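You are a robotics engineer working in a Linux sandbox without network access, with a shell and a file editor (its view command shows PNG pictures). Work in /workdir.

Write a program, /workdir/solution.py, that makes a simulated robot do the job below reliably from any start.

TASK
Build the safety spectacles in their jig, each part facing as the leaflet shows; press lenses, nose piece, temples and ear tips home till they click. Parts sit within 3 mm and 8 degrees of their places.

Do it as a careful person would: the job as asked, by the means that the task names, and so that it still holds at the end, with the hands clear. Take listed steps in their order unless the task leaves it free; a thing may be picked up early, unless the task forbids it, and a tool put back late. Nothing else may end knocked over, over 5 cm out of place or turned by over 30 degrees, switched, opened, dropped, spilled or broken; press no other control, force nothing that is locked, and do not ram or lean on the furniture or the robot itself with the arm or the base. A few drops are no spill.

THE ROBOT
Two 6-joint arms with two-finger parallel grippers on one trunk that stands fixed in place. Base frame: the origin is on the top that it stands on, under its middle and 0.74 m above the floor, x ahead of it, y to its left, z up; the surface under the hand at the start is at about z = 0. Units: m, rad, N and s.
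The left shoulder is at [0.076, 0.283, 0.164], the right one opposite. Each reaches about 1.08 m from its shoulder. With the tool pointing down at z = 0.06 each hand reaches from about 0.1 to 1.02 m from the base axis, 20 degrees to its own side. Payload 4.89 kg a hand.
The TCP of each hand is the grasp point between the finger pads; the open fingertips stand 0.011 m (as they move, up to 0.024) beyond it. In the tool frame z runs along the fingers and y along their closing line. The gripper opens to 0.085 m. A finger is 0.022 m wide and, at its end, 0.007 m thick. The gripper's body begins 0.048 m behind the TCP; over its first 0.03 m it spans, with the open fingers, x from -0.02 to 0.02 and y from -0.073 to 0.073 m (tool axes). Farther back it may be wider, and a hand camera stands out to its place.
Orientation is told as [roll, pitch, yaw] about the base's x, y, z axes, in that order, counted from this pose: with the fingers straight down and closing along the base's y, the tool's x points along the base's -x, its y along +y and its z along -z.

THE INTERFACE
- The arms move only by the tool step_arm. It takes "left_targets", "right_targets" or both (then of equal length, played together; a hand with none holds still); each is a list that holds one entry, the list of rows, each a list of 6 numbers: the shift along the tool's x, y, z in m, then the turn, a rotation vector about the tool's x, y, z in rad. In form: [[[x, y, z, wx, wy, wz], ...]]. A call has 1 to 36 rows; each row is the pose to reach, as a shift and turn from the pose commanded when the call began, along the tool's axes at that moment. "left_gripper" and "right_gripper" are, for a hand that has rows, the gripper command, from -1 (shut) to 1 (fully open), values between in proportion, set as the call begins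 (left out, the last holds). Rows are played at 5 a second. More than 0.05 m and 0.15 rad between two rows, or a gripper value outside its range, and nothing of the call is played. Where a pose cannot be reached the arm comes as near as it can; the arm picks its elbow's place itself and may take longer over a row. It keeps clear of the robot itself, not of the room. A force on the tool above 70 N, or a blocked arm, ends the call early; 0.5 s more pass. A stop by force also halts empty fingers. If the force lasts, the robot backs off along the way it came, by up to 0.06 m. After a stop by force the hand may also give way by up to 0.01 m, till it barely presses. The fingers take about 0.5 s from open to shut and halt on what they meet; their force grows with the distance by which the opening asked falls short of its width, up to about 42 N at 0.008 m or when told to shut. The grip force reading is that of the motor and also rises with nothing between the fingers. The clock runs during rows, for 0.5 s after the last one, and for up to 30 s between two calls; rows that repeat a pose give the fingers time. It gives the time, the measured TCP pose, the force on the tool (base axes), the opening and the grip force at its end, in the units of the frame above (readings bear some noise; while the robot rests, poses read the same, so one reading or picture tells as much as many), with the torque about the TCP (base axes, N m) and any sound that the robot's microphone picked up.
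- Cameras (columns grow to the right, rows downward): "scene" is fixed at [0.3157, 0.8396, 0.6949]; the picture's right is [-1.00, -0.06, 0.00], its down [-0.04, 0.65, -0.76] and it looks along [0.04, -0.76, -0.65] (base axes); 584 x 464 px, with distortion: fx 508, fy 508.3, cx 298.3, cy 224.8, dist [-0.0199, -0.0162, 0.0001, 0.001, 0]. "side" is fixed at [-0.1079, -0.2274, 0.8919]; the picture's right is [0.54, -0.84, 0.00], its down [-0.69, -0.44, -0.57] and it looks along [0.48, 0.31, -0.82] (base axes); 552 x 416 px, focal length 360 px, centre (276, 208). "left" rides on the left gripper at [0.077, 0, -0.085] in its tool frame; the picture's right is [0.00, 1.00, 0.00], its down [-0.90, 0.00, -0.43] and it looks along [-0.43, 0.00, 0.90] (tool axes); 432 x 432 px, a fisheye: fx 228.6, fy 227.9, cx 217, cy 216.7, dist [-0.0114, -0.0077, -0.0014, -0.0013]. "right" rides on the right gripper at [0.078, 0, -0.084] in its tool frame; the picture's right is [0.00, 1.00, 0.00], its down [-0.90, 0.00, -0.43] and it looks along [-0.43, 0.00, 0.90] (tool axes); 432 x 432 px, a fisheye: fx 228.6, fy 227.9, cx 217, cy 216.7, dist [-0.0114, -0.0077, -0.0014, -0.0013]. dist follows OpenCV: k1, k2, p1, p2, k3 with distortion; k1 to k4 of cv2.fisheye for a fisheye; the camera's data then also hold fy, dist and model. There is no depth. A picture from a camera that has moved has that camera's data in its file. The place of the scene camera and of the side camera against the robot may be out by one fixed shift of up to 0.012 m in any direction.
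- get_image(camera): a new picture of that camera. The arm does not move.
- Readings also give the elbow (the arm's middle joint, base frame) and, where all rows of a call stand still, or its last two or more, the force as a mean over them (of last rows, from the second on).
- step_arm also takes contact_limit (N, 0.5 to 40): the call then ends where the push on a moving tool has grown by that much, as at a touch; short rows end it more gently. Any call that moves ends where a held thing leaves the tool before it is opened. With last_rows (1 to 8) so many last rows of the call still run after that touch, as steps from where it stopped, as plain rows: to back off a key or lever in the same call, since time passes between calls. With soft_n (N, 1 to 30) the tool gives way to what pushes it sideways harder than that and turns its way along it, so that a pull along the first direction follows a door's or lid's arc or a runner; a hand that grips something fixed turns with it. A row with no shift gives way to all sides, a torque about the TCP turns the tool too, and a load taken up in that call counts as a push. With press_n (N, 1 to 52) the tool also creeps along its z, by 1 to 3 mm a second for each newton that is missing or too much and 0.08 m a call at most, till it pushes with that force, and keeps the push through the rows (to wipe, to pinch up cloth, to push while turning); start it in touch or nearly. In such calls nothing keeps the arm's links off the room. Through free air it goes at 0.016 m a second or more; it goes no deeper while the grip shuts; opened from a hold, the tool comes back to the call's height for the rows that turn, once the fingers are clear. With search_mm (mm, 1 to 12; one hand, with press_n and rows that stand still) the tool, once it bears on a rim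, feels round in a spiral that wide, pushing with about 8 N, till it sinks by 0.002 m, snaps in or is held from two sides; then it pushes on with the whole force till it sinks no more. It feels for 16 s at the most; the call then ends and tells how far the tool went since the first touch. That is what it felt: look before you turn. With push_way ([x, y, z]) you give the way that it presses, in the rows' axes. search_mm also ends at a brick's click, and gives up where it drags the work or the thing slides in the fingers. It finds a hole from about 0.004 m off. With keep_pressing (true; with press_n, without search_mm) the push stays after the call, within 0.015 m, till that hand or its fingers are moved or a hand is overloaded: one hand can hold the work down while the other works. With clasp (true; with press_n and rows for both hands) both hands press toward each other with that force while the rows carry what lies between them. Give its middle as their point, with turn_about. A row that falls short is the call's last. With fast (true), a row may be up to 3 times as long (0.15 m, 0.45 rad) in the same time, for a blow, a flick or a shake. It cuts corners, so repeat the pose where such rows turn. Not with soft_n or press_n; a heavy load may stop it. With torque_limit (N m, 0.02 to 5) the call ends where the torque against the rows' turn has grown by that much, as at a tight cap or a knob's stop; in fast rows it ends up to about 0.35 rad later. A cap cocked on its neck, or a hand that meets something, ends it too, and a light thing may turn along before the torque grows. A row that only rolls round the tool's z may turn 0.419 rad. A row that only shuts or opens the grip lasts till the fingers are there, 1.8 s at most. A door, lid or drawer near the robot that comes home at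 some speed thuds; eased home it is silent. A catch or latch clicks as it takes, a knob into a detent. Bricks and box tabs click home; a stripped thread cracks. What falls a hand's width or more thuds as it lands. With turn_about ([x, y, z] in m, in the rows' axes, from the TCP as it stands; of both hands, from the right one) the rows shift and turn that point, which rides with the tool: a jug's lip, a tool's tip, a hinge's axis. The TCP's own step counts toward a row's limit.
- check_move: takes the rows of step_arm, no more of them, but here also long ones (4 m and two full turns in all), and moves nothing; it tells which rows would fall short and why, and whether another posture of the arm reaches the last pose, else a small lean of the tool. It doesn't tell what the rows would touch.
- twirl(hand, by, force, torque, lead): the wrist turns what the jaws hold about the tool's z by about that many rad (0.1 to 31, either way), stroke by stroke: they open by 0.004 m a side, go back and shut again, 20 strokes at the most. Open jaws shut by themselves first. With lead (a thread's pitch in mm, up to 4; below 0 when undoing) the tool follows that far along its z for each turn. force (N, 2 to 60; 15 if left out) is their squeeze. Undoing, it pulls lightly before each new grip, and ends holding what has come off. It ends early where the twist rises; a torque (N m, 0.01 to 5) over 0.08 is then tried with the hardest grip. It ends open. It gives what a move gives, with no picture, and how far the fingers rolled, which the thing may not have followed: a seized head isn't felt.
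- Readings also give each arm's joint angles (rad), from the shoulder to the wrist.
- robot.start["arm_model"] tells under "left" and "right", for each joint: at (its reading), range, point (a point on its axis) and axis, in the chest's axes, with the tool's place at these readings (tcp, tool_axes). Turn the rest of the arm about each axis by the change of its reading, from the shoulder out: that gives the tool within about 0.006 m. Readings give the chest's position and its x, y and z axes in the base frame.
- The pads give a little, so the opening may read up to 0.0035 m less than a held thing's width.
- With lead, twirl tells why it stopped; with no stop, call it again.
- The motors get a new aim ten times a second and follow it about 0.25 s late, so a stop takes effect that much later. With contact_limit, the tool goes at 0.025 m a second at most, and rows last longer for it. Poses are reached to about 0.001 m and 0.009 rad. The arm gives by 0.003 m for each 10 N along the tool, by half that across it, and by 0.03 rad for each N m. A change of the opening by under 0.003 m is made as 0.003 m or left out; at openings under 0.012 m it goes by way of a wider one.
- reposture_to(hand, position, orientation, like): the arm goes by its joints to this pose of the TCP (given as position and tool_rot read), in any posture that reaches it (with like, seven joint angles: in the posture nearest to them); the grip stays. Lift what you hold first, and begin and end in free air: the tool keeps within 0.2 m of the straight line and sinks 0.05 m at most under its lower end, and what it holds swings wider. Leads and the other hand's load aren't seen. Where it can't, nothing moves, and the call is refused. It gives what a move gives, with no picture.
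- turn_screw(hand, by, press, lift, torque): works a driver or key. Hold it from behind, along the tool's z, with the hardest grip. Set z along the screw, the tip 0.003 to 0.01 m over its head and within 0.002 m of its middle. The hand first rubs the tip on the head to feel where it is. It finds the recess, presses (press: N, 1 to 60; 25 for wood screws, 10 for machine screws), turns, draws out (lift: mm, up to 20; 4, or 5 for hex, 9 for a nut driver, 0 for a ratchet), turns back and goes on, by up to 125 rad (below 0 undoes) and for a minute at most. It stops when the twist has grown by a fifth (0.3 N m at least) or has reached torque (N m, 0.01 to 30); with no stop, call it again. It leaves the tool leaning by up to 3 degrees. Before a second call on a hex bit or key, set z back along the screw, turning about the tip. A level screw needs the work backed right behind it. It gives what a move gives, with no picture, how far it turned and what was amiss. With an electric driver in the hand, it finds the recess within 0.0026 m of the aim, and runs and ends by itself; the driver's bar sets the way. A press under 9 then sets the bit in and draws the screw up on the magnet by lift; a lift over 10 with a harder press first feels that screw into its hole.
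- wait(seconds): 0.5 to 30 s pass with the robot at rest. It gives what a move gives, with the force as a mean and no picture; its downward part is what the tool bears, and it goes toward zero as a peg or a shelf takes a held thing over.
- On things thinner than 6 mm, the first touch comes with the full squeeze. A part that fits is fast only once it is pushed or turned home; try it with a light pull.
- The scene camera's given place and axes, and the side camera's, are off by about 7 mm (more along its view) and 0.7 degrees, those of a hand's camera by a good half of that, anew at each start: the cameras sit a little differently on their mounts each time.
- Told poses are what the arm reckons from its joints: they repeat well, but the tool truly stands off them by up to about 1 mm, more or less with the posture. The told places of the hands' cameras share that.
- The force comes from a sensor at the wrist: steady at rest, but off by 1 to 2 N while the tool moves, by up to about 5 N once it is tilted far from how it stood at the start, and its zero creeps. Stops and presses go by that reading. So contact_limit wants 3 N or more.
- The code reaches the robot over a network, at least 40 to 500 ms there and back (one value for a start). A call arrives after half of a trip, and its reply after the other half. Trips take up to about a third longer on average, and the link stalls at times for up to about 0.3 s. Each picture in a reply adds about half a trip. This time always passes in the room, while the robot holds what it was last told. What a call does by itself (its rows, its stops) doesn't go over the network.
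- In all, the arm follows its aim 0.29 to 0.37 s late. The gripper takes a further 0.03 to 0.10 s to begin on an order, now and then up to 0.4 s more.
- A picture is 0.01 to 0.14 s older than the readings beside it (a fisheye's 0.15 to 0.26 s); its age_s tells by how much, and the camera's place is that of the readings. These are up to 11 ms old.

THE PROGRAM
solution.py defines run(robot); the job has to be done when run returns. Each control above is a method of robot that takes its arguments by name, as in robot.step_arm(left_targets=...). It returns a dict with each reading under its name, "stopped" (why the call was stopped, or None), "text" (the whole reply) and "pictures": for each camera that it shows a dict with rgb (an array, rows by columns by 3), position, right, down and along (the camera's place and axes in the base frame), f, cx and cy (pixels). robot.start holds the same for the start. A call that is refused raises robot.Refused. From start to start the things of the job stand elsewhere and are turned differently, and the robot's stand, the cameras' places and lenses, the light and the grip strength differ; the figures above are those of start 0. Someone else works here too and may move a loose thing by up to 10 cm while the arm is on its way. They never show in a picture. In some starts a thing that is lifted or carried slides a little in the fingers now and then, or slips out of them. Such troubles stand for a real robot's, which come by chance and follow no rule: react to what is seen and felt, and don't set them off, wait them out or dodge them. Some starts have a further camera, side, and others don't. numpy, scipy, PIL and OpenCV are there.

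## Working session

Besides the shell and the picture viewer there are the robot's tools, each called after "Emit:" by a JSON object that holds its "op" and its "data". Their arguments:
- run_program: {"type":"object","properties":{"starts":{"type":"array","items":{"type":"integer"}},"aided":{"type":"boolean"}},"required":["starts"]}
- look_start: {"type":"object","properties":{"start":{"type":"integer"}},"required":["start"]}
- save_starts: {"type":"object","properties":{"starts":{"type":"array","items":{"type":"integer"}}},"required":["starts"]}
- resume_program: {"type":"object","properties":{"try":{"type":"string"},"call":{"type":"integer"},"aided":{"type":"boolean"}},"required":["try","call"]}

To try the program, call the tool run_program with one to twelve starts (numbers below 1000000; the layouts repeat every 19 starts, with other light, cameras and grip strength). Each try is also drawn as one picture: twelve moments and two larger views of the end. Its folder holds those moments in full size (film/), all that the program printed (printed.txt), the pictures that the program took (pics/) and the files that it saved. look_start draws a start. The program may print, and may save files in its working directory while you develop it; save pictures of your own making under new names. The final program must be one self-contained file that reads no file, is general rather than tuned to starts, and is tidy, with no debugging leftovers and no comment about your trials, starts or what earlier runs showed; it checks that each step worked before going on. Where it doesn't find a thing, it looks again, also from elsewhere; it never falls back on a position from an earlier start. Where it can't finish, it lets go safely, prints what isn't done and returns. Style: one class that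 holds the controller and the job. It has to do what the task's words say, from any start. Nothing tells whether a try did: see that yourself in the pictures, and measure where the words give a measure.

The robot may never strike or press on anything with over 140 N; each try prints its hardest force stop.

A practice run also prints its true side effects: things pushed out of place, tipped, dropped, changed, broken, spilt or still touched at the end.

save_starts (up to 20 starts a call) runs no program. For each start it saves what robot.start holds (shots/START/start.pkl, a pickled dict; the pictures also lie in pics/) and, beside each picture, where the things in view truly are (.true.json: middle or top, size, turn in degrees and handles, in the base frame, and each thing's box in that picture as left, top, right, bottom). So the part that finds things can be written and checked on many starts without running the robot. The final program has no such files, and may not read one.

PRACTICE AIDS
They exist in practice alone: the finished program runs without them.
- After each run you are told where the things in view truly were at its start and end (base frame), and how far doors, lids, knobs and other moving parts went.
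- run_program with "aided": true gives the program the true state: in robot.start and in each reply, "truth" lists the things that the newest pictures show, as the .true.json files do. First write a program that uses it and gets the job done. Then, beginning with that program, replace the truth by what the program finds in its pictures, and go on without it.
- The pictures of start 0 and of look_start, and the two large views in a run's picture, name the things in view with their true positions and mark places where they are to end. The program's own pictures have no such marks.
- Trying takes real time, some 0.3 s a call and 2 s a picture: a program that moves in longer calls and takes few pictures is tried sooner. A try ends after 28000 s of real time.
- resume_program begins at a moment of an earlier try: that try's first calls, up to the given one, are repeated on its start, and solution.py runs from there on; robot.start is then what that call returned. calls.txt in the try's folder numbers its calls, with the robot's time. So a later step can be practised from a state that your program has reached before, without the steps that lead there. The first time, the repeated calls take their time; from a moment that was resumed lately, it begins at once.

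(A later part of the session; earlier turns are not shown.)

```bash
cd /workdir; sed -n 1,380p src/40_robot.py
```

```text
# ---------------------------------------------------------------- the robot and its job

class SpectacleBuilder:
    """Finds the parts with the hand cameras and builds them into the frame, one by one.

    A step that goes wrong raises RuntimeError; build then looks at the table again and repeats it.
    """

    def __init__(self, robot):
        self.robot, self.reading = robot, robot.start
        chest = np.array(robot.start["chest position"])
        self.arms = {hand: arm_build(robot.start["arm_model"][hand], chest) for hand in HANDS}
        self.aims = {hand: self.tool(hand) for hand in HANDS}
        self.openings = {hand: WIDEST for hand in HANDS}
        self.mounts = {hand: np.eye(4) for hand in HANDS}
        self.things, self.frame, self.jig, self.held = [], None, None, None
        self.clutter = solids(np.eye(4), [block(300, 900, -900, 900, 0, 268)])
        self.refused, self.mirages = [], []
        self.snapped, self.surveys = False, 0

    # ------------------------------------------------------------ moving

    def tool(self, hand):
        axes = Rotation.from_euler("xyz", self.reading[hand + "_tool_rot"]).as_matrix()
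        return pose(self.reading[hand + "_position"], axes) @ DOWN

    def rows(self, hand, poses):
        """Poses as the rows of a call, with turns that run on past half a turn."""
        rows = [untwist(inverse(self.aims[hand]) @ T) for T in poses]
        for before, row in zip(rows, rows[1:]):
            whole = 2 * np.pi * row[3:] / (norm(row[3:]) + 1e-12)
            row[3:] = min((row[3:] + count * whole for count in (0, -1, 1)), key=lambda one: norm(one - before[3:]))
        return {hand + "_targets": [[row.tolist() for row in rows]]}

    def play(self, hand, poses, **limits):
        """Plays poses as rows and tells whether they ran to their end without a stop."""
        for first in range(0, len(poses), 20):
            some = poses[first:first + 20]
            self.reading = self.robot.step_arm(
                **self.rows(hand, some), **{hand + "_gripper": 2 * self.openings[hand] / WIDEST - 1}, **limits)
            self.snapped |= "snap" in self.reading["text"]
            short = "out of reach" in self.reading["text"] and gap(self.tool(hand), some[-1])[0] > 0.003
            self.aims[hand] = self.tool(hand) if self.reading["stopped"] or short else some[-1]
            self.check_hold()
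            if self.reading["stopped"]:
                return False
            if short:
                raise RuntimeError(f"the {hand} hand cannot get there")
        return True

    def check_hold(self):
        plan = self.held
        if plan and not self.snapped and (self.reading[plan.hand + "_width"] < 0.5 * plan.width
                                          or "left the tool" in (self.reading["stopped"] or "")):
            self.forget(plan.part)
            self.held = None
            raise RuntimeError(f"the {plan.part.kind} slipped out of the fingers")

    def move(self, hand, poses):
        """Plays poses in free air and checks that the tool arrives."""
        done = self.play(hand, poses + poses[-1:] * 2)
        distance, angle = gap(self.tool(hand), poses[-1])
        if not done or distance > 0.008 or angle > 3:
            raise RuntimeError(f"the {hand} hand was held up on its way")

    def line(self, hand, T, stride=0.015):
        self.move(hand, straight(self.aims[hand], T, stride))

    def rise(self, hand, height, stride=0.01):
        self.line(hand, shift(z=height) @ self.aims[hand], stride)

    def feel(self, hand, T, stride, force=4):
        """Moves straight to T and tells whether a touch ended the move before."""
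        return not self.play(hand, straight(self.aims[hand], T, stride) + [T], contact_limit=force)

    def descend(self, hand, T, height):
        """Goes from where the tool reads to a height over T; the way down takes up the joints' play."""
        self.aims[hand] = self.tool(hand)
        self.play(hand, straight(self.aims[hand], shift(z=height) @ T, 0.005))

    def set_fingers(self, hand, opening):
        if opening != self.openings[hand]:
            self.openings[hand] = opening
            self.play(hand, [self.aims[hand]] * 3)

    # ------------------------------------------------------------ keeping clear

    def boxes(self, *skipped):
        """Boxes round all that is known to stand on the table."""
        return [box for thing in self.things if not any(thing is other for other in skipped)
                for box in solids(thing.pose, BULK[thing.kind])]

    def body(self, hand, T, opening):
        return np.concatenate([link_balls(posture(self.arms[hand], T).links), carry(T, hand_balls(opening))])

    def space(self, hand, *skipped, other_at=None):
        """What a hand has to keep clear of, with the other hand at other_at or where it is."""
        other = OTHER[hand]
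        table = solids(np.eye(4), [block(-100, 1200, -1200, 1200, -100, 0)])
        return SimpleNamespace(
            hand=hand, pack=packed(table + TRUNK + self.clutter + self.boxes(*skipped)),
            other=self.body(other, self.aims[other] if other_at is None else other_at, self.openings[other]))

    def room(self, space, T, balls):
        """The clearance of a hand's balls at T, or -1 where the arm cannot take that pose."""
        arm = posture(self.arms[space.hand], T)
        if arm.room < 0.04 or any(hand == space.hand and norm((T - bad)[:3, 3]) < 0.012 and norm(T - bad) < 0.3
                                  for hand, bad in self.refused):
            return -1.0
        hand, wrist, upper = carry(T, balls), link_balls(arm.links[5:]), link_balls(arm.links[2:5])
        moving = np.concatenate([hand[hand[:, 3] > 0.003], wrist])
        if (apart(moving, link_balls(arm.links[:3])) < 0.028 or clearance(moving, POLE_PACK) < 0.026
                or apart(np.concatenate([moving, upper]), space.other) < 0.03):
            return -1.0
        return min(clearance(hand, space.pack), clearance(np.concatenate([wrist, upper]), space.pack) - 0.003)

    def route(self, space, end, balls):
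        """Poses that lead a hand to end, clear of everything, or None."""
        arm, start = self.arms[space.hand], self.aims[space.hand]
        ends = [(T[:3, 3], self.room(space, T, balls)) for T in (start, end)]

        def clear(way):
            for T in [T for before, after in zip(way, way[1:]) for T in straight(before, after, 0.02)][::-1]:
                needed = min([0.015] + [max(room, -0.005) - 0.001 + 0.15 * max(0, norm(T[:3, 3] - place) - 0.02)
                                        for place, room in ends])
                if self.room(space, T, balls) < needed and (ends[0][1] > -1 or gap(T, start)[0] > 0.04):
                    return False
            return True

        def at(T, height):
            return shift(z=max(0.0, height - T[2, 3])) @ T

        top = max(start[2, 3], end[2, 3])
        homes = [hand_pose((x, y * -arm.side, 0.34), yaw) for x, y in ((0.38, 0.2), (0.4, 0.0))
                 for yaw in (0, 90, -90)]
        options = [[at(start, height), at(end, height)] for height in
                   (top, top + 0.04, top + 0.09, max(top, 0.26), max(top, 0.34))]
        options += [[at(start, top), aside, at(end, top)] for aside in
                    (shift(x=0.07) @ at(start, top), shift(x=0.07) @ at(end, top))]
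        options += [[at(start, height), home, at(end, height)] for height in (top + 0.05, 0.3, top) for home in homes]
        for stops in options:
            way = [start]
            for stop in stops + [end]:
                if max(gap(way[-1], stop)) > 1e-4:
                    way += swing(arm, way[-1], stop)[:-1] + [stop]
            if clear(way) and self.permitted(space.hand, way[1:] or [end]):
                return way[1:] or [end]
        return None

    def permitted(self, hand, poses):
        """Asks the robot whether it would play poses, and remembers the first that it would not."""
        poses = poses[::-1][::len(poses) // 37 + 1][::-1]
        refusal = re.search(r"row (\d+):", self.robot.check_move(**self.rows(hand, poses))["text"])
        if refusal:
            self.refused.append((hand, poses[int(refusal[1]) - 1]))
        return not refusal

    def travel(self, hand, T, required=True):
        """Takes a hand, with what it holds, to T by a clear way and tells whether there was one."""
        space, balls = self.space(hand), hand_balls(self.openings[hand])
        if self.held and self.held.hand == hand:
            points = apply(inverse(self.held.tool), skin(self.held.part.kind)[::5])
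            balls = np.concatenate([hand_balls(self.held.width), np.pad(points, ((0, 0), (0, 1)))])
            space = self.space(hand, self.held.part)
        way = self.route(space, T, balls)
        if way is None and required:
            raise RuntimeError(f"no clear way for the {hand} hand")
        if way is not None:
            self.move(hand, way)
        return way is not None

    def park(self, hand):
        if gap(self.aims[hand], PARKED[hand])[0] > 0.02:
            self.travel(hand, PARKED[hand])

    # ------------------------------------------------------------ looking

    def look(self, hand):
        """A view from a hand's camera; fingers that hold a part are left to screens."""
        picture = self.robot.get_image(camera=hand)["pictures"][hand]
        balls = {side: self.body(side, self.tool(side), self.reading[side + "_width"]) for side in HANDS}
        if self.held:
            balls[self.held.hand] = balls[self.held.hand][balls[self.held.hand][:, 3] > 0.005]
        view = make_view(picture, np.concatenate([TRUNK_BALLS, *balls.values()]))
        view.hand = hand
        self.settle([view])
        return view

    def screens(self, *skipped):
        """Boxes round all that may hide something from a camera."""
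        fingers = solids(self.tool(self.held.hand), finger_blocks(self.held.width)) if self.held else []
        return self.boxes(*skipped) + TRUNK + fingers

    def settle(self, views):
        """Brings views into line with what is known of the cameras and the plates."""
        for view in views:
            seat_view(view, self.mounts[view.hand])
            shade_view(view, self.all_of("jig", "holder", "lens rest"))

    def all_of(self, *kinds, built=None):
        return [thing for thing in self.things if thing.kind in kinds and built in (None, thing.seat is not None)]

    def add(self, kind, T):
        self.things.append(SimpleNamespace(kind=kind, pose=T, seat=None, score=1.0))
        return self.things[-1]

    def forget(self, part):
        self.things = [thing for thing in self.things if thing is not part]

    def look_round(self, hand, thing, count, earlier=(), face=None, distance=0.13, slants=(12, 32, 50)):
        """Close views of a thing from well spread directions, by choice along the axis face."""
        self.set_fingers(hand, WIDEST)
        space, balls, screens = self.space(hand), hand_balls(WIDEST), self.screens(thing)
        target, points = centre(thing.kind, thing.pose), skin(thing.kind)
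        points = apply(thing.pose, points[::len(points) // 60])
        options, views = [], []
        for yaw, slant, farther in itertools.product(range(-180, 180, 30), slants, (0, 0.05, 0.11)):
            T = hand_pose(target, yaw, slant - 17)
            back = apply(turn("z", yaw) @ turn("y", -slant), (0, 0, 1.0))
            T[:3, 3] += back * (distance + farther) - T[:3, :3] @ CAMERA
            if self.room(space, T, balls) > 0.012:
                blocked = hidden(apply(T, CAMERA), points, screens).mean()
                facing = 0 if face is None else min(abs(back @ face), 0.6)
                options.append((T, back, facing - 5 * farther - 1.5 * blocked))
        seen_from = [view.camera[:3, 3] - target for view in earlier]

        def worth(option):
            T, back, merit = option
            novelty = min([1.1] + [np.arccos(np.clip(back @ way / norm(way), -1, 1)) for way in seen_from])
            rolls = [posture(self.arms[hand], one).joints[5] for one in (T, self.aims[hand])]
            return merit + novelty - 0.05 * abs(rolls[0] - rolls[1])

        for _ in range(count + 6):
            if options and len(views) < count:
                T, back, _ = options.pop(int(np.argmax([worth(option) for option in options])))
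                if self.travel(hand, T, required=False):
                    views.append(self.look(hand))
                    seen_from.append(back)
        return views

    def overview(self):
        """Views of the whole table from above by both hands, from other places each time."""
        views, aside = [], (0.0, 0.04, -0.04)[self.surveys % 3]
        self.surveys += 1
        for hand in sorted(HANDS, key=lambda hand: self.aims[hand][2, 3]):
            self.park(OTHER[hand])
            side = -self.arms[hand].side
            for x, y, yaw, lean in ((0.36, 0.36, 0, -15), (0.27, 0.1, -20, -5), (0.42, 0.1, -165, -8),
                                    (0.42, 0.3, -135, -12)):
                T = hand_pose((x + aside / 2, side * (y - aside), 0.3), side * (yaw + 400 * abs(aside)), lean)
                if self.travel(hand, T, required=False):
                    self.set_fingers(hand, WIDEST)
                    views.append(self.look(hand))
        return views

    def calibrate(self, hand, views):
        """Finds how a camera sits on its hand, from its views of the frame."""
        views = [view for view in views if view.hand == hand]
        shape, T = SHAPES["frame"], self.frame.pose
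        found = fit(shape, "blue", T, views, freedom(T, (15, 15, 0, 0, 0, 5)), (), (14, 10, 7, 5, 3, 2, 2),
                    [0.005, 0.005, 0.01, 0.01, 0.01, 0.01])
        self.note("calib", found, self.frame)
        if found.support < 0.4:
            raise RuntimeError(f"the {hand} camera does not see the frame clearly")
        self.mounts[hand] = self.mounts[hand] @ found.mount
        self.place_frame(found.pose)
        self.settle(views)

    def place_frame(self, T):
        self.frame.pose, self.jig.pose = T, T @ shift(z=-JIG_HEIGHT)
        for thing in self.things:
            if thing.seat is not None:
                thing.pose = T @ thing.seat

    def get_bearings(self):
        """Finds the frame, calibrates both cameras on it and takes stock of the table."""
        self.things = []
        views = self.overview()
        self.frame, self.jig = self.add("frame", np.eye(4)), self.add("jig", np.eye(4))
        for hand in HANDS:
            own = [view for view in views if view.hand == hand]
            rough = find_frame(own)
            either = [fit(SHAPES["frame"], "blue", T, own, freedom(T, (20, 20, 10, 0, 0, 5)), (), (8, 5, 3))
                      for T in (rough, rough @ turn("z", 180))]
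            self.frame.pose = in_jig(max(either, key=lambda found: found.support).pose)
            self.calibrate(hand, own)
        self.take_stock(views)
        for hand in HANDS[::-1]:
            self.park(OTHER[hand])
            views += self.look_round(hand, self.frame, 4, distance=0.125)
            self.calibrate(hand, views)
        self.take_stock(views)

    def take_stock(self, views):
        """Finds the leaflet, the plates, the loose parts and other obstacles in views of the table."""
        self.things = [self.frame, self.jig] + self.all_of(*HOLDS, built=True)
        leaflet = self.add("leaflet", find_leaflet(views))
        taken = solids(self.jig.pose, BULK["jig"][:1])
        taken += solids(leaflet.pose @ turn("x", 27), [block(-220, 220, 0, 400, 0, 1)])
        plates = []
        for _ in range(3):
            score, T = find_plate(views, taken)
            found = fit(SHAPES["holder"][:1], "solid", T, views, freedom(T, (5, 5, 0, 0, 0, 3)), self.boxes())
            plates.append((score + found.support, found.pose))
            taken += solids(T, BULK["holder"][:1])
        plates = [T for _, T in sorted(plates, key=lambda plate: -plate[0])[:2]]
        for kind, T in zip(("lens rest", "holder"), sorted(plates, key=lambda T: warmth(views, T))):
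            self.add(kind, self.facing_on(T))
        self.settle(views)
        for kind in ("lens", "ear tip", "nose piece", "temple", "side shield"):
            wanted = sum(step == kind for step, _ in STEPS) - len(self.all_of(kind))
            if wanted:
                found = [(score - 0.3 * sum(step == kind and norm(centre(kind, T) - place) < 0.02
                                            for step, place in self.mirages), T)
                         for score, T in self.search(kind, views, (*TABLE[0], 0.002), TABLE[1], 0.004)]
                for score, T in sorted(found, key=lambda one: -one[0])[:wanted]:
                    self.add(kind, T).score = score
        self.clutter = find_clutter([without(view, "solid", self.things, ()) for view in views])

    def facing_on(self, T):
        """Of the two headings of a thing that looks alike from both ends, that nearer to the frame's."""
        return T if T[:3, 0] @ self.frame.pose[:3, 0] > 0 else T @ turn("z", 180)

    def search(self, kind, views, low, high, step, skipped=None):
        """Scored poses, best first, at which the views show a part that is not known yet."""
        colour = COLOURS[kind]
        akin = [thing for thing in self.things if thing is not skipped and COLOURS.get(thing.kind) in AKIN[colour]]
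        views = [without(view, colour, akin, self.all_of("leaflet")) for view in views]
        boxes, found = self.screens(skipped), []
        stands = [holder.pose @ socket @ turn("z", yaw) for holder in self.all_of("holder") for socket in SOCKETS
                  for yaw in (0, 180) if kind == "temple"]
        for lump in lumps(views, colour, low, (*high[:2], TALLEST[kind]), step, boxes):
            if (np.ptp(lump, axis=0).max() < 0.05 + np.ptp(skin(kind), axis=0).max()
                    and all(norm((lump.mean(0) - arm.base)[:2]) > 0.1 for arm in self.arms.values())):
                score, T = recognise(kind, lump, step, views, boxes, stands)
                if score > 0.3:
                    found.append((score, T))
        found.sort(key=lambda one: -one[0])
        return [(score, T) for rank, (score, T) in enumerate(found)
                if all(norm(centre(kind, T) - centre(kind, better)) > 0.012 for _, better in found[:rank])]

    def examine(self, hand, part):
        """Measures a loose part in close views, which it returns."""
        kind, middle, views = part.kind, centre(part.kind, part.pose), []
        face = part.pose[:3, 0] if kind in ("side shield", "temple", "ear tip") else None
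        reach, distance = (0.075, 0.17) if kind == "temple" else (0.05, 0.13)
        for count in (3, 2):
            views += self.look_round(hand, part, count, views, face, distance)
            found = self.search(kind, views, (*(middle[:2] - reach), 0.001), middle + reach, 0.0025, part)
            found = [(score - 4 * norm(centre(kind, T) - middle), score, T) for score, T in found if score > 0.55]
            if found:
                _, part.score, part.pose = max(found, key=lambda one: one[0])
                self.refine(part, views)
                return views
        self.forget(part)
        self.mirages.append((kind, middle))
        raise RuntimeError(f"the {kind} is not where it was seen")

    def refine(self, part, views):
        """Fits a loose part's pose closely to views."""
        ways = freedom(part.pose, (2, 2, 2, 4, 4, 4), pose(centre(part.kind, part.pose)))
        part.pose = fit(SHAPES[part.kind], COLOURS[part.kind], part.pose, views, ways, self.screens(part),
                        (4, 3, 2, 2)).pose

    def fit_frame(self, views):
        """Fits the frame and its temples, which have a little play in the jig, to views."""
        T, temples = in_jig(self.frame.pose), self.all_of("temple", built=True)
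        shape = SHAPES["frame"] + [apply(temple.seat, piece) for temple in temples for piece in SHAPES["temple"]]
        lean = 0.3 if temples else 0.1
        found = fit(shape, "striped", T, views, freedom(T, (1.5, 1.5, 0.7, lean, lean, 0.7)),
                    self.screens(self.frame, self.jig, *temples), (6, 4, 2, 2))
        self.note("frame", found, self.frame)
        if found.count > 100 and found.support < 0.15:
            raise RuntimeError("the frame is not where it was")
        return found.pose

    # ------------------------------------------------------------ choosing a grip
```

```bash
cd /workdir; sed -n 380,730p src/40_robot.py; cat dev/wrap.py
```

```text
    def passable(self, space, T, opening, height):
        """Whether a hand can come straight down to T from a height."""
        balls = hand_balls(opening)
        return all(self.room(space, shift(z=z) @ T, balls) > 0.0004
                   for z in np.linspace(0, height, int(height / 0.02) + 2))

    def choose_grip(self, part, start, end, height, spaces, options):
        """The best hand and grip of the options to take a part from start and lower it from a height to end."""
        ends = [end, end @ turn("z", 180)] if part.kind == "lens" else [end]

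        def cost(option):
            grip, roll, spare, end = option
            return (grip.cost + roll / 900 - 100 * spare + gap(start, end)[1] / 900
                    + sum(((180 - tilt(T @ grip.tool)) / 40) ** 2 for T in (start, end)))

        failures = {}
        for option in sorted(itertools.product(options, (0, 180), (2 * SPARE, SPARE), ends), key=cost):
            grip, roll, spare, end = option
            tool = grip.tool @ turn("z", roll)
            for space in spaces:
                key = space.hand, grip.group, roll, spare, id(end)
                if failures.get(key, 0) < 3:
                    if (self.passable(space, start @ tool, grip.width + spare, APPROACH[part.kind])
                            and self.passable(space, end @ tool, grip.width + SPARE, height)):
                        return SimpleNamespace(hand=space.hand, part=part, tool=tool, width=grip.width, end=end,
                                               opening=grip.width + spare, cost=cost(option), building=True)
                    failures[key] = failures.get(key, 0) + 1
        return None

    def table_poses(self, part, goal, rest):
        """Poses on free spots of the table in which a part could rest on its way to the goal."""
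        kind, size = part.kind, np.ptp(skin(part.kind), axis=0).max()
        around = packed(TRUNK + self.clutter + self.boxes(part))
        spots = [spot for spot in lattice((0.18, -0.34, 0.03), (0.46, 0.34, 0.03), 0.04).reshape(-1, 3)
                 if clearance(np.array([[*spot, 0.01 + size / 2]]), around) > 0.03]
        spots.sort(key=lambda spot: norm(2 * spot - goal[:3, 3] - part.pose[:3, 3]))
        for spot, yaw in itertools.product(spots[:15:3], (0, 45, -45, 90, -90, 135, -135, 180)):
            T = turn("z", heading(goal) + yaw) @ rest
            T[:3, 3] = (spot - centre(kind, T)) * [1, 1, 0]
            yield shift(z=-apply(T, skin(kind))[:, 2].min()) @ T

    def plan(self, part, goal, hands):
        """A grip that takes a part to its goal or, failing that, to a better place to take it from."""
        kind, height = part.kind, RIM[part.kind] + 0.03
        spaces = [self.space(hand, part, other_at=PARKED[OTHER[hand]]) for hand in hands]
        pack, goal = spaces[0].pack, shift(z=CATCH[kind] * (kind == "lens")) @ goal
        builders = roomy(kind, goal, [grip for grip in grips(kind) if grip.builds], pack)
        direct = self.choose_grip(part, part.pose, goal, height, spaces, roomy(kind, part.pose, builders, pack))
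        if direct:
            return direct
        takers = roomy(kind, part.pose, grips(kind), pack)
        for rest in RESTS[kind][kind not in STANDING:]:
            halfway = kind in STANDING and part.pose[2, 2] < -0.5 < rest[2, 2] < 0.5
            for T in self.table_poses(part, goal, rest):
                now, later = roomy(kind, T, takers, pack), roomy(kind, T, builders, pack)
                if not now or not (later or halfway):
                    break
                first = self.choose_grip(part, part.pose, T, 0.03, spaces, now)
                if first and (halfway or self.choose_grip(part, T, goal, height, spaces, later)):
                    first.building = False
                    return first
        return None

    def confirm(self, plan):
        """Whether the hand has a way, which the robot permits, to both ends of a plan."""
        self.set_fingers(plan.hand, plan.opening)
        space = self.space(plan.hand, plan.part)
        for T, opening in ((plan.part.pose @ plan.tool, plan.opening), (plan.end @ plan.tool, plan.width + SPARE)):
            if self.route(space, T, hand_balls(opening)) is None:
                self.refused.append((plan.hand, T))
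                return False
        return True

    # ------------------------------------------------------------ handling

    def pick(self, plan, views):
        """Grips a part, after a last look from just above it."""
        hand, part = plan.hand, plan.part
        height = APPROACH[part.kind]
        self.travel(hand, shift(z=height) @ part.pose @ plan.tool)
        view, before = self.look(hand), part.pose
        there = fit(SHAPES[part.kind], COLOURS[part.kind], before, [view], freedom(before, (1.5, 1.5, 0.5, 1, 1, 2)),
                    self.screens(part), (4, 2))
        self.note("there", there, part)
        if there.count > 20 and there.support < (0.15 if part.kind == "side shield" else 0.35):
            self.forget(part)
            raise RuntimeError(f"the {part.kind} has moved")
        self.refine(part, views + [view])
        target = part.pose @ plan.tool
        self.descend(hand, target, height - 0.005)
        if self.feel(hand, shift(z=0.002) @ target, 0.004) or self.feel(hand, target, 0.001):
            if self.height_over(hand, target) > 0.002:
                self.rise(hand, height)
                raise RuntimeError(f"the fingers met something by the {part.kind}")
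        self.set_fingers(hand, 0.0)
        width = self.reading[hand + "_width"]
        self.note("grip", width=width, height=self.height_over(hand, target))
        if abs(width - plan.width) > min(0.003, 0.5 * plan.width):
            self.set_fingers(hand, plan.opening)
            self.rise(hand, height)
            raise RuntimeError(f"the grip on the {part.kind} missed")
        plan.tool, plan.origin = centred(part.kind, inverse(part.pose) @ self.tool(hand), plan.width), part.pose
        self.held = plan

    def let_go(self, height):
        """Opens the fingers a little and leaves straight up."""
        plan, self.held = self.held, None
        plan.part.pose = self.tool(plan.hand) @ inverse(plan.tool)
        self.set_fingers(plan.hand, plan.width + SPARE)
        self.rise(plan.hand, height)

    def set_down(self, T):
        """Lowers the held part onto the place T and lets go of it."""
        plan = self.held
        hand, target = plan.hand, T @ plan.tool
        self.travel(hand, shift(z=0.03) @ target)
        if not self.feel(hand, shift(z=0.005) @ target, 0.005):
            self.feel(hand, shift(z=-0.004) @ target, 0.001)
        self.let_go(APPROACH[plan.part.kind])

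    def seat_pose(self, kind, seat):
        """Where a part belongs: shields and tips follow the temple that they go on."""
        if kind in ("side shield", "ear tip"):
            temple = min(self.all_of("temple", built=True), key=lambda one: norm((one.seat - seat)[:2, 3]))
            return temple.pose @ inverse(temple.nominal) @ seat
        return self.frame.pose @ seat

    def fit_held(self, views, spread, starts=((0, 0, 0),)):
        """Fits the held part to views, letting it slide and swivel between the pads."""
        plan = self.held
        pads = self.tool(plan.hand) @ shift(z=finger_reach(plan.width) - 0.004)
        results = []
        for x, z, angle in starts:
            T = pads @ shift(x * MM, 0, z * MM) @ turn("y", angle) @ inverse(pads) @ plan.part.pose
            ways = freedom(T, (spread[0], 0.5, spread[0], 0.2, spread[1], 0.2), pads)
            results.append(fit(SHAPES[plan.part.kind], COLOURS[plan.part.kind], T, views, ways,
                               self.screens(plan.part), (6, 4, 2, 2)))
        return max(results, key=lambda found: (2 * found.support - 1) * found.count)

    def watch(self):
        """Views of the held part from the other hand, lined up by the frame that both see."""
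        plan = self.held
        other = OTHER[plan.hand]
        views = self.look_round(other, plan.part, 2, (), self.tool(plan.hand)[:3, 1], 0.16, (45, 62, 78))
        for view in views:
            view.camera = self.frame.pose @ inverse(self.fit_frame([view])) @ view.camera
        self.park(other)
        return views

    def line_up(self, seat, doubtful):
        """Brings the held part over its seat and measures both; gives the tool's goal."""
        plan = self.held
        hand, part = plan.hand, plan.part
        self.travel(hand, shift(z=RIM[part.kind] + 0.028) @ self.seat_pose(part.kind, seat) @ plan.tool)
        part.pose = self.tool(hand) @ inverse(plan.tool)
        view = self.look(hand)
        self.place_frame(self.fit_frame([view]))
        found = self.fit_held([view], (0.5, 0.4))
        self.note("held", found, part)
        if doubtful or found.count > 20 and (found.support < 0.4 or gap(found.pose, part.pose)[0] > 0.0015):
            found = self.fit_held([view] + self.watch(), (3, 5), itertools.product((0, -4, 4), (0, 4), (0, -7, 7)))
            self.note("watched", found, part)
        if found.support > 0.4:
            plan.tool = inverse(found.pose) @ self.tool(hand)
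        return self.seat_pose(part.kind, seat) @ plan.tool

    def height_over(self, hand, goal):
        return self.tool(hand)[2, 3] - goal[2, 3]

    def press(self, hand, travel):
        """Pushes down harder and harder till a click is heard, then takes the push off again."""
        start, touch, idle = self.aims[hand], self.tool(hand), self.reading[hand + "_contact_force"][2]
        depth = travel + 0.005
        while not self.snapped and depth < travel + 0.03:
            deeper = shift(z=-depth) @ start
            if not self.play(hand, straight(self.aims[hand], deeper, 0.002) + [deeper]):
                break
            push = self.reading[hand + "_contact_force"][2] - idle
            if push > 50:
                break
            depth += min(0.003, (55 - push) * 0.0003)
        self.note("press", push=self.reading[hand + "_contact_force"][2] - idle, sunk=self.height_over(hand, touch))
        self.play(hand, straight(self.aims[hand], shift(z=self.height_over(hand, touch)) @ start, 0.004))

    def press_on_top(self, hand, part):
        """Presses a part that lies in its seat with the shut fingers."""
        self.set_fingers(hand, 0.0)
        tool = self.aims[hand]
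        top = apply(part.pose, (0, 0, skin(part.kind)[:, 2].max()))
        target = pose(top - finger_reach(0.0) * tool[:3, 2], tool[:3, :3])
        self.line(hand, shift(z=0.012) @ target, 0.008)
        self.feel(hand, shift(z=-0.004) @ target, 0.001)
        self.press(hand, CATCH[part.kind])
        self.rise(hand, 0.04)

    def enter(self, seat):
        """Lowers the held part into the mouth of its seat and gives the tool's goal."""
        hand, kind = self.held.hand, self.held.part.kind
        inside = RIM[kind] - 0.01 if kind == "side shield" else (RIM[kind] + CATCH[kind]) / 2 + 0.0005
        for attempt, (dx, dy) in enumerate(((0, 0), (0, 0), (0, 1.3), (0, -1.3), (1.3, 0), (-1.3, 0))):
            goal = self.line_up(seat, attempt in (1, 4))
            aside = self.frame.pose[:3, :3] @ (dx, dy + 2.6 * (kind == "side shield"), 0) * MM
            mouth = shift(*aside) @ goal
            self.descend(hand, mouth, RIM[kind] + 0.015)
            touched = (self.feel(hand, shift(z=RIM[kind] + 0.004) @ mouth, 0.004)
                       or self.feel(hand, shift(z=RIM[kind] - 0.012) @ mouth, 0.001))
            self.note("touch" if touched else "no touch", height=self.height_over(hand, goal))
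            if attempt and kind in ("nose piece", "temple") and inside < self.height_over(hand, goal) < 0.01:
                self.play(hand, [self.aims[hand]] * 3, press_n=12, search_mm=4,
                          push_way=(-self.aims[hand][2, :3]).tolist())
                self.aims[hand] = self.tool(hand)
                self.note("search", height=self.height_over(hand, goal))
            if self.snapped or self.height_over(hand, goal) < inside and (touched or kind == "side shield"):
                return goal
            self.rise(hand, 0.02, 0.003)
        raise RuntimeError(f"the {kind} does not go in")

    def slide_on(self, goal):
        """Guides a threaded shield down its tapering temple."""
        hand = self.held.hand
        if not any(self.feel(hand, shift(z=height) @ goal, 0.005, 10) for height in (0.075, 0.005)
                   if self.height_over(hand, goal) > height):
            self.feel(hand, shift(z=-0.002) @ goal, 0.001, 6)
        self.note("slid", height=self.height_over(hand, goal))

    def drive_home(self, seat, goal):
        """Takes the held part, which is in the mouth of its seat, all the way and checks that it sits there."""
        hand, part = self.held.hand, self.held.part
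        if part.kind == "side shield":
            self.slide_on(goal)
        elif part.kind != "lens":
            self.press(hand, CATCH[part.kind])
        self.let_go({"lens": 0.015, "temple": 0.065}.get(part.kind, 0.045))
        part.pose = self.seat_pose(part.kind, seat)
        if part.kind in ("lens", "nose piece") and not self.snapped:
            self.press_on_top(hand, part)
        if part.kind == "side shield":
            self.examine(hand, part)
            self.note("shield", SimpleNamespace(pose=part.pose, support=part.score, count=0),
                      SimpleNamespace(kind=part.kind, pose=self.seat_pose(part.kind, seat)))
            if not self.in_mouth(part, seat, 0.003):
                raise RuntimeError("the side shield is not down on its temple")
        elif not self.snapped:
            raise RuntimeError(f"the {part.kind} did not click")
        self.count_in(hand, part, seat)

    def in_mouth(self, part, seat, height):
        """Whether a part lies in line with its seat and at most a height over it."""
        off = inverse(self.seat_pose(part.kind, seat)) @ part.pose
        return norm(off[:2, 3]) < 0.004 and off[2, 3] < height and gap(off, np.eye(4))[1] < 15

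    def count_in(self, hand, part, seat):
        """Takes a part as built in. A temple is measured, for the parts that go on it."""
        part.pose = self.seat_pose(part.kind, seat)
        part.nominal, part.seat = seat, inverse(self.frame.pose) @ part.pose
        if part.kind == "temple":
            views = self.look_round(hand, part, 2, (), part.pose[:3, 0], 0.17)
            self.place_frame(self.fit_frame(views))
            found = fit(SHAPES["temple"], "striped", part.pose, views,
                        freedom(part.pose, (0.2, 0.2, 0.3, 0.5, 0.5, 0.5)), self.screens(part), (5, 3, 2))
            self.note("temple", found, part)
            part.pose, part.seat = found.pose, inverse(self.frame.pose) @ found.pose

    def note(self, *what, **more):
        pass

    # ------------------------------------------------------------ the job

    def choose_part(self, kind, seat):
        """The loose part for a seat: the one that leaves the shorter way for its twin."""
        seats = [self.frame.pose @ other for step, other in STEPS[len(self.all_of(*HOLDS, built=True)):]
                 if step == kind]
        loose = self.all_of(kind, built=False)
        if not loose:
            raise RuntimeError(f"no {kind} is to be seen")
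        return min(loose, key=lambda part: norm((part.pose - seats[0])[:3, 3]) - norm((part.pose - seats[-1])[:3, 3])
                   + (part.score < 0.6) - self.in_mouth(part, seat, RIM[kind]))

    def do_step(self, kind, seat):
        """Builds one part in, by way of other places on the table if it lies awkwardly."""
        self.snapped, self.refused = False, []
        part, looker, views = self.choose_part(kind, seat), None, []
        for _ in range(16):
            goal = self.seat_pose(kind, seat)
            hands = sorted(HANDS, key=lambda hand: norm(self.arms[hand].base - (part.pose + goal)[:3, 3] / 2)
                           - (hand == looker))
            plan = self.plan(part, goal, hands)
            hand = plan.hand if plan else hands[0]
            if hand != looker:
                self.park(OTHER[hand])
                looker, views = hand, self.examine(hand, part)
            elif plan is None:
                break
            elif self.confirm(plan):
                self.note("plan", plan, part)
                waiting = plan.building and self.in_mouth(part, seat, RIM[kind] - 0.003)
                self.pick(plan, views)
                if waiting:
                    return self.drive_home(seat, goal @ plan.tool)
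                self.rise(hand, 0.035, 0.006)
                if plan.building:
                    seat = seat if gap(plan.end, goal)[1] < 90 else seat @ turn("z", 180)
                    return self.drive_home(seat, self.enter(seat))
                self.set_down(plan.end)
                looker = None
        raise RuntimeError(f"no grip takes the {kind} to its seat")

    def clear_away(self):
        """Puts a held part back, or down where it is, and takes both hands out of the way."""
        if self.held:
            try:
                self.set_down(self.held.origin)
            except RuntimeError:
                if self.held:
                    self.feel(self.held.hand, shift(z=-0.3) @ self.aims[self.held.hand], 0.004)
                    self.let_go(0.05)
        for hand in sorted(HANDS, key=lambda hand: self.aims[hand][2, 3]):
            if gap(self.aims[hand], PARKED[hand])[0] > 0.02 and not self.travel(hand, PARKED[hand], required=False):
                self.feel(hand, shift(z=0.1) @ self.aims[hand], 0.005, 10)
                self.park(hand)

    def build(self):
        troubles, known, stale = 0, False, False
        while troubles < 14 and (steps := STEPS[len(self.all_of(*HOLDS, built=True)):]):
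            try:
                if not known:
                    self.get_bearings()
                elif stale:
                    self.clear_away()
                    self.take_stock(self.overview())
                known, stale = True, False
                self.do_step(*steps[0])
            except (RuntimeError, self.robot.Refused) as trouble:
                self.note("trouble", trouble)
                print(f"{steps[0][0]}: {trouble}")
                troubles, stale = troubles + 1, True
        self.clear_away()
        left = [kind for kind, _ in STEPS[len(self.all_of(*HOLDS, built=True)):]]
        print("not done: " + ", ".join(left) if left else "the spectacles are built")


def run(robot):
    SpectacleBuilder(robot).build()


# ======== development wrapper: logging only
import pickle, time, traceback
_NM={'safety lens':'lens','safety frame temple':'temple','safety frame front':'frame','temple holder':'holder'}
_F=open('notes.txt','w')
def _say(*a): print(*a,file=_F,flush=True)
class _Spy:
    rel=None; seen={}
    def __init__(s,robot): s.r=robot; s.start=robot.start; s.log=[]; s.truth=[]; s.n=0; s.b=None; s.Refused=robot.Refused; s.t=0; s.events=[]
    def __getattr__(s,name):
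        def call(**kw):
            if name=='step_arm': kw=_meddle(s,kw)
            r=getattr(s.r,name)(**kw); s.n+=1; s.t=r.get('time',s.t)
            e=dict(n=s.n,call=name,kw=kw,read={k:v for k,v in r.items() if k not in('pictures','arm_model')})
            if name=='get_image':
                p=dict(r['pictures'][kw['camera']]); p['rgb']=cv2.imencode('.jpg',p['rgb'],[cv2.IMWRITE_JPEG_QUALITY,98,cv2.IMWRITE_JPEG_SAMPLING_FACTOR,cv2.IMWRITE_JPEG_SAMPLING_FACTOR_444])[1]; e['pic']=p; s.truth=r.get('truth') or []
                b=s.b; e['things']=[dict(vars(t)) for t in b.things]; e['mounts']=dict(b.mounts); e['clutter']=b.clutter; e['where']=[f.name for f in traceback.extract_stack()][-6:-1]
                e['held']=b.held and dict(kind=b.held.part.kind,tool=b.held.tool,hand=b.held.hand,width=b.held.width,index=[t is b.held.part for t in b.things].index(True))
            elif name=='check_move':
                if 'every row' not in r['text']: _say('   ?',s.n,r['text'][:170])
            else:
                ex=[l[:140] for l in r['text'].split('\n') if not l.startswith(('left_','right_','chest','time','left joints','right joints')) and 'changed by as much' not in l and l!='heard: snap']
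                if ex: _say('   !',s.n,ex)
                s.watch(r)
            s.log.append(e); return r
        return call
    def watch(s,r):
        b=s.b; tr=[x for x in r.get('truth') or [] if 'centre' in x]; mine=None
        if b.held:
            h=b.held.hand; T=pose(r[h+'_position'],Rotation.from_euler('xyz',r[h+'_tool_rot']).as_matrix())@DOWN
            P=T@inverse(b.held.tool); m=centre(b.held.part.kind,P)
            c=[x for x in tr if _NM.get(x['name'],x['name'])==b.held.part.kind]
            if c:
                mine=min(c,key=lambda x:norm(x['centre']-m)); rel=apply(inverse(T),mine['centre'])*1000
                if s.rel is not None and norm(rel-s.rel)>2: _say('   SLID',s.n,b.held.part.kind,np.round(rel-s.rel,1).tolist(),'y%d t%d'%((heading(P)-mine['yaw']+180)%360-180,tilt(P)-mine['tilt']),'w %.1f'%(r[h+'_width']*1000)); s.rel=rel; s.events.append('slid%d'%s.n)
                if s.rel is None: s.rel=rel
        else: s.rel=None
        now={}
        for x in tr: now.setdefault(x['name'],[]).append(x['centre'])
            old=s.seen.get(k)
            if old and len(old)==len(v) and not(b.held and _NM.get(k,k)==b.held.part.kind):
                for c in v:
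                    d=min(norm(np.subtract(c,o)) for o in old)
                    if d>0.0035: _say('   MOVED',s.n,k,'by %d to'%(d*1000),np.round(np.array(c)*1000).astype(int).tolist()); s.events.append('moved%d'%s.n)
        s.seen=now
def _meddle(spy,kw): return kw
def _err(spy,t):
    c=[x for x in spy.truth if _NM.get(x['name'],x['name'])==t.kind]
    if not c or t.kind not in HOLDS: return ''
    m=centre(t.kind,t.pose)-t.pose[:3,2]*(.003 if t.kind=='temple' else 0); x=min(c,key=lambda x:norm(x['centre']-m))
    return 'err %s y%d t%d'%(np.round((m-x['centre'])*1000,1).tolist(),round((heading(t.pose)-x['yaw']+180)%360-180),round(tilt(t.pose)-x['tilt']))
def _note(self,tag,a=None,part=None,**more):
    spy=self.robot; o=' '.join('%s %.1f'%(k,v if k=='push' else v*1000) for k,v in more.items())
    if tag=='plan': o='%s %s lean %d/%d w %.1f open %.0f cost %.1f score %.2f %s %s'%(part.kind,a.hand,180-tilt(part.pose@a.tool),180-tilt(a.end@a.tool),a.width*1000,a.opening*1000,a.cost,part.score,'' if a.building else 'VIA TABLE',_err(spy,part))
    elif tag=='trouble': o='#### '+str(a)
    elif a is not None: o='sup %.2f n %d moved %s %s'%(a.support,a.count,np.round(between(part.pose,a.pose)*1000,1).tolist(),_err(spy,SimpleNamespace(kind=part.kind,pose=a.pose)))
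    _say(' ' if tag!='plan' else '',spy.n,tag,o,'snap' if tag=='press' and self.snapped else '')
SpectacleBuilder.note=_note
_stock=SpectacleBuilder.take_stock
def _take(self,views):
    _stock(self,views); spy=self.robot; keep=spy.truth; spy.truth=[x for e in [e for e in spy.log if 'pic' in e][-8:] for x in e['read'].get('truth') or []][::-1]
    _say(spy.n,'stock',' | '.join('%s %.2f %s'%(t.kind[:4],t.score,_err(spy,t)[4:] or np.round(t.pose[:2,3]*1000).tolist()) for t in self.things if t.seat is None and t.kind in HOLDS),'clutter',len(self.clutter)); spy.truth=keep
SpectacleBuilder.take_stock=_take
def run(robot):
    spy=_Spy(robot); t0=time.time(); c0=time.process_time()
    try:
        spy.b=SpectacleBuilder(spy); spy.b.build()
    except Exception: print(traceback.format_exc()[-700:])
    pickle.dump(spy.log,open('log.pkl','wb'))
    print('END built %d calls %d sim %d real %d cpu %d'%(sum(t.seat is not None for t in spy.b.things),spy.n,spy.t,time.time()-t0,time.process_time()-c0),' '.join(spy.events[:12]))
```

```bash
cd /workdir/dev; cat lib.py p1.py sv.py sc.py crop.py; ls ../runs | tail -20
```

```text
import glob as _g
for _f in sorted(_g.glob('/workdir/src/*.py')): exec(compile(open(_f).read(),_f,'exec'))
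from show import load
from mont import mont
from cam import View
def mkview(pic):
    R=np.array([pic['right'],pic['down'],pic['along']],float).T; u,_,vt=np.linalg.svd(R)
    op=np.zeros(pic['rgb'].shape[:2],np.float32); cv2.circle(op,(int(pic['cx']),int(pic['cy'])),int(pic['f']*1.02),1,-1)
    return SimpleNamespace(rgb=pic['rgb'].astype(np.float32),told=pose(pic['position'],u@vt),focal=np.array([pic['f'],pic['fy']]),centre=np.array([pic['cx'],pic['cy']]),dist=np.array(pic['dist']),open=op)
def draw(view,shape,T,sc=4,pad=15,col=(0,255,255)):
    i,j,s,n=outline(view,shape,T); C=np.concatenate(shape); uv=pixels(view,apply(T,C[i]+s*(C[j]-C[i])))
    lo=np.clip(uv.min(0)-pad,0,9999).astype(int); hi=(uv.max(0)+pad).astype(int)
    im=cv2.resize(np.clip(view.rgb[lo[1]:hi[1],lo[0]:hi[0],::-1],0,255).astype(np.uint8),None,fx=sc,fy=sc,interpolation=cv2.INTER_CUBIC)
    for p in uv: cv2.circle(im,tuple(np.rint((p-lo+0.5)*sc-0.5).astype(int)),1,col,-1)
    return im
def shapefit(views,likes,build,x0,sig,reaches=(8,5,3,2,2,2)):
    """build(x)-> shape, list of camera-from-object poses"""
    x0=np.array(x0,float); x=x0.copy(); sig=np.array(sig,float)
    for reach in reaches:
        shape,Ts=build(x); C=np.concatenate(shape); obs=[]
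        for v,l,T in zip(views,likes,Ts):
            i,j,s,n=outline(v,shape,T); uv=pixels(v,apply(T,C[i]+s*(C[j]-C[i]))); o,w,_=find_edges(v,l,uv,n,reach)
            obs.append((i,j,s,n,uv+o[:,None]*n,w))
        def res(x):
            shape,Ts=build(x); C=np.concatenate(shape)
            return np.concatenate([((pixels(v,apply(T,C[i]+s*(C[j]-C[i])))-t)*n).sum(1) for v,T,(i,j,s,n,t,w) in zip(views,Ts,obs)])
        W=np.concatenate([o[5] for o in obs]); r=res(x)
        J=np.array([(res(x+e)-r)/0.01 for e in np.diag(sig*0.01)]).T; dz=np.zeros(len(x))
        for _ in range(5):
            w=W/(1+((r+J@dz)/(0.25*reach))**2)
            H=J.T@(J*w[:,None])+np.eye(len(x)); dz=-np.linalg.solve(H,J.T@(w*r)+(x-x0)/sig)
        x=x+dz*sig
    r=res(x); print('median px',np.median(np.abs(r[W>0.3])),'n',(W>0.3).sum(),'of',len(W))
    return x,np.sqrt(np.diag(np.linalg.inv(H)))*sig
import pickle,time,sys,re
ARM=eval(re.search(r'^ARM= (.*)$',open('/workdir/dev/base2.py').read(),re.M).group(1))
ARMS={h:arm_build(ARM[h],np.array([0,0,.164])) for h in HANDS}
TRUNKB=link_balls([(np.array([0,0,0.]),np.array([0,0,.04]),.05),(np.array([-.07,0,.085]),np.array([.045,0,.085]),.033),(np.array([0,0,.1]),np.array([-.13,0,.7]),.022)])
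def oldview(l):
    b=[TRUNKB]
    for h in HANDS:
        b+=[link_balls(posture(ARMS[h],l['tool'][h]).links),carry(l['tool'][h],hand_balls(l['read'][h+'_width']))]
    v=make_view(l['pic'],np.concatenate(b)); v.hand=l['cam']; v.name=l['name']; return v
def alltruth(L):
    T={}
    for l in L:
        for t in l['truth'] or []: T[(t['name'],tuple(t.get('centre',())))]=t
    return [T[k] for k in sorted(T)]
def overlay(v,extra=None):
    im=v.rgb[:,:,::-1].copy(); im[v.open<0.5]=im[v.open<0.5]*0.6+[100,0,100]; return np.clip(im,0,255).astype(np.uint8)
def P3(T): return np.round(T[:3,3]*1000,1).tolist(),round(heading(T),1),round(tilt(T),1)
def rlog(run):
    import glob
    L=pickle.load(open(glob.glob('/workdir/runs/%s*/log.pkl'%run)[0],'rb')); last={}
    for e in L:
        if 'left_position' in e['read']: last=e['read']
        else: e['read']=dict(last,**e['read'])
    return L
_GR={}
def builder(e):
    """an offline builder in the state of a logged picture"""
    start=dict(e['read']); start['arm_model']=ARM; start['chest position']=[0.0001,0,.164]
    b=SpectacleBuilder(SimpleNamespace(start=start))
    b.things=[SimpleNamespace(**t) for t in e['things']]; b.mounts=dict(e['mounts']); b.clutter=e['clutter']
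    b.frame=([t for t in b.things if t.kind=='frame']+[None])[0]
    b.jig=([t for t in b.things if t.kind=='jig']+[None])[0]; b.robot.check_move=lambda **k:{'text':''}
    if e.get('held') and 'index' in e['held']: b.held=SimpleNamespace(**e['held'],part=b.things[e['held']['index']])
    for h in HANDS: b.openings[h]=min(start[h+'_width'],WIDEST)
    return b
def logview(e,b=None):
    b0=builder_light(e); p=dict(e['pic']); p['rgb']=cv2.imdecode(p['rgb'],1)
    v=make_view(p,b0); v.hand=e['kw']['camera']; v.n=e['n']
    if b: b.settle([v])
    else: seat_view(v,e['mounts'][v.hand])
    return v
def toolof(read,h): return pose(read[h+'_position'],Rotation.from_euler('xyz',read[h+'_tool_rot']).as_matrix())@DOWN
def builder_light(e):
    b=[TRUNK_BALLS]
    for h in HANDS:
        T=toolof(e['read'],h); hb=carry(T,hand_balls(e['read'][h+'_width'])); b+=[link_balls(posture(ARMS[h],T).links),hb[hb[:,3]>.005] if e.get('held') and e['held']['hand']==h else hb]
    return np.concatenate(b)
NM={'safety lens':'lens','safety frame temple':'temple','safety frame front':'frame','temple holder':'holder'}
def truepose(t):
    k=NM.get(t['name'],t['name']); T=turn('z',t['yaw'])
    if k=='nose piece' and t['tilt']==15: T=T@turn('x',15)
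    T[:3,3]=np.array(t['centre'])-centre(k,T)+([0,0,.003] if k=='temple' else 0); return T
from lib import *
L=rlog(sys.argv[1]); P=[x for x in L if 'pic' in x]; b=builder(P[16]); b.place_frame(in_jig(b.frame.pose))
views=[logview(x,b) for x in P[:16]]
t0=time.time(); b.take_stock(views); print('stock',time.time()-t0)
for t in b.things: print(t.kind,P3(t.pose),round(t.score,2))
for kind,seat in STEPS:
    part=b.choose_part(kind,seat); goal=b.seat_pose(kind,seat); t0=time.time()
    p=b.plan(part,goal,HANDS)
    print(kind,p and (p.hand,p.building,round(180-tilt(part.pose@p.tool)),round(180-tilt(p.end@p.tool)),float(p.width),round(float(p.opening),4),round(float(p.cost),2),np.round(p.tool[:3,3]*1000,1)),round(time.time()-t0,1))
    part.pose=goal; part.nominal=seat; part.seat=seat
"""sv.py RUN n1 n2 ... : logged pictures with the believed things drawn on"""
from lib import *
L=rlog(sys.argv[1]); ims=[]; sc=float(__import__('os').environ.get('SC',1.5))
for n in map(int,sys.argv[2:]):
    e=[x for x in L if 'pic' in x and x['n']<=n][-1]; v=logview(e)
    im=cv2.resize(np.clip(v.rgb[:,:,::-1],0,255).astype(np.uint8),None,fx=sc,fy=sc,interpolation=cv2.INTER_CUBIC)
    if not __import__('os').environ.get('RAW'):
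      for c in cv2.findContours(v.open.astype(np.uint8),cv2.RETR_LIST,cv2.CHAIN_APPROX_NONE)[0]: cv2.polylines(im,[(c*sc).astype(int)],True,(200,0,200),1)
      for t in e['things']:
        if t['kind'] in('leaflet','jig'): continue
        T=inverse(v.camera)@t['pose']
        if T[2,3]<0.03: continue
        try: i,j,s,_=outline(v,SHAPES[t['kind']],T,3)
        except Exception: continue
        C=np.concatenate(SHAPES[t['kind']])
        for p in pixels(v,apply(T,C[i]+s*(C[j]-C[i]))): cv2.circle(im,tuple(np.rint((p+.5)*sc-.5).astype(int)),0,(0,255,255),-1)
    cv2.putText(im,'%d %s %s'%(e['n'],v.hand,e['where'][-2]),(5,18),0,.55,(255,255,255),1); ims.append(im)
mont(ims,'../v/a.png',min(len(ims),3 if sc<1.3 else 2))
"""sc.py RUN a b [name]: calls a..b"""
from lib import *
L=rlog(sys.argv[1])
for e in L[int(sys.argv[2])-1:int(sys.argv[3])]:
    r=e['read']; kw=e['kw']
    if 'pic' in e: print(e['n'],'pic',kw['camera'],e['where'][-3:]); continue
    h='left' if 'left_targets' in kw else 'right'; rows=kw.get(h+'_targets',[[]])[0]
    tr=[(np.round(np.array(t['centre'])*1000).astype(int).tolist(),t['yaw'],t['tilt']) for t in r.get('truth') or [] if len(sys.argv)>4 and sys.argv[4] in t['name']]
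    print(e['n'],'%.0fs'%r['time'],h[0],len(rows),{k:v for k,v in kw.items() if k in('contact_limit','press_n','soft_n')} or '',np.round(np.array(r[h+'_position'])*1000,1).tolist(),'F',r[h+'_contact_force'],'w %.1f'%(r[h+'_width']*1000),(r['stopped'] or '')[:40],'SNAP' if 'snap' in r['text'] else '',tr or '')
"""crop.py RUN x y z(mm) n0 n1 colour: crops round a point with a colour map"""
from lib import *
L=rlog(sys.argv[1]); P=np.array(list(map(float,sys.argv[2:5])))*MM; n0,n1=map(int,sys.argv[5:7]); col=sys.argv[7]
e=[x for x in L if 'pic' in x and x['n']>n1]; e=e[0] if e else [x for x in L if 'pic' in x][-1]; b=builder(e); ims=[]
for x in L:
    if 'pic' in x and n0<=x['n']<=n1:
        v=logview(x,b); q=apply(inverse(v.camera),P); u=pixels(v,q)
        if q[2]<0.02 or norm(u-v.centre)>230: continue
        r=int(max(14,228*0.035/norm(q))); 
        def cut(im): return cv2.resize(cv2.getRectSubPix(im.astype(np.float32),(2*r,2*r),tuple(u)),(150,150),interpolation=cv2.INTER_CUBIC)
        a=cut(v.rgb[:,:,::-1]); m=np.dstack([cut(255*(1-v.open))*.6,cut(255*v.maps[col]),cut(255*v.maps[col])])
        im=np.clip(np.vstack([a,m]),0,255).astype(np.uint8); cv2.putText(im,'%d%s %d'%(x['n'],v.hand[0],norm(q)*1000),(2,12),0,.4,(255,255,255)); ims.append(im)
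mont(ims,'../v/a.png',min(len(ims),9))
005_start3
005_start4
005_start5
005_start6
006_start0
007_start0
008_start0
009_start0
010_start0
011_start0
012_start0
013_start0
014_start0
015_start0
016_start0
017_start0
018_start0
019_start1
019_start2
019_start3
```

```bash
cd /workdir/dev; time python p1.py 019_start3
```

```text
stock 25.54778504371643
frame ([299.5, -1.3, 26.0], np.float64(-90.0), np.float64(0.0)) 1.0
jig ([299.5, -1.3, 0.0], np.float64(-90.0), np.float64(0.0)) 1.0
leaflet ([523.0, 71.0, 0.0], np.float64(-94.0), np.float64(27.0)) 1.0
lens rest ([207.4, 194.2, 0.0], np.float64(-74.0), np.float64(0.0)) 1.0
holder ([383.0, -221.2, 0.0], np.float64(-88.1), np.float64(0.0)) 1.0
lens ([224.2, 246.4, 21.1], np.float64(104.4), np.float64(4.2)) 0.77
lens ([249.5, 160.1, 21.0], np.float64(105.3), np.float64(4.8)) 0.73
ear tip ([350.7, -279.4, 13.2], np.float64(-94.3), np.float64(2.5)) 0.76
ear tip ([423.9, -276.7, 13.7], np.float64(-96.6), np.float64(3.9)) 0.75
nose piece ([187.9, 32.1, 6.2], np.float64(81.6), np.float64(13.5)) 0.73
temple ([346.1, -160.3, 12.0], np.float64(-88.0), np.float64(0.3)) 0.58
temple ([421.2, -158.4, 11.9], np.float64(91.9), np.float64(0.9)) 0.53
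side shield ([239.0, -354.8, 0.4], np.float64(-122.2), np.float64(0.6)) 0.85
side shield ([398.6, -32.3, -1.2], np.float64(-13.1), np.float64(3.7)) 0.61
lens ('left', False, 15, 15, 0.0337, 0.0477, -0.97, array([-2.3,  0.1, 25.8])) 0.9
lens ('left', True, 5, 0, 0.0337, 0.0477, -0.87, array([ 0. ,  0.1, 27.2])) 0.3
nose piece ('left', True, 13, 0, 0.0124, 0.0264, -1.1, array([ 0. ,  2.5, 28.8])) 0.2
temple ('left', True, 1, 0, 0.0039, 0.0179, -1.2, array([ 0. ,  2.5, 94.3])) 0.6
temple ('left', True, 0, 0, 0.0039, 0.0179, -1.4, array([ 0. ,  2.5, 94.3])) 0.4
side shield ('left', True, 14, 15, 0.0023, 0.0163, -0.55, array([ -0. , -25. ,  31.5])) 2.2
side shield ('right', True, 30, 30, 0.0091, 0.0231, -0.11, array([ 0. , 12.3, 29.3])) 1.1
ear tip ('left', True, 4, 0, 0.009, 0.023, -1.38, array([ 0. ,  0. , 31.3])) 0.6
ear tip ('left', True, 3, 0, 0.009, 0.023, -1.39, array([ 0. ,  0. , 31.3])) 0.5
real	0m33.629s
user	0m47.603s
sys	0m1.138s
```

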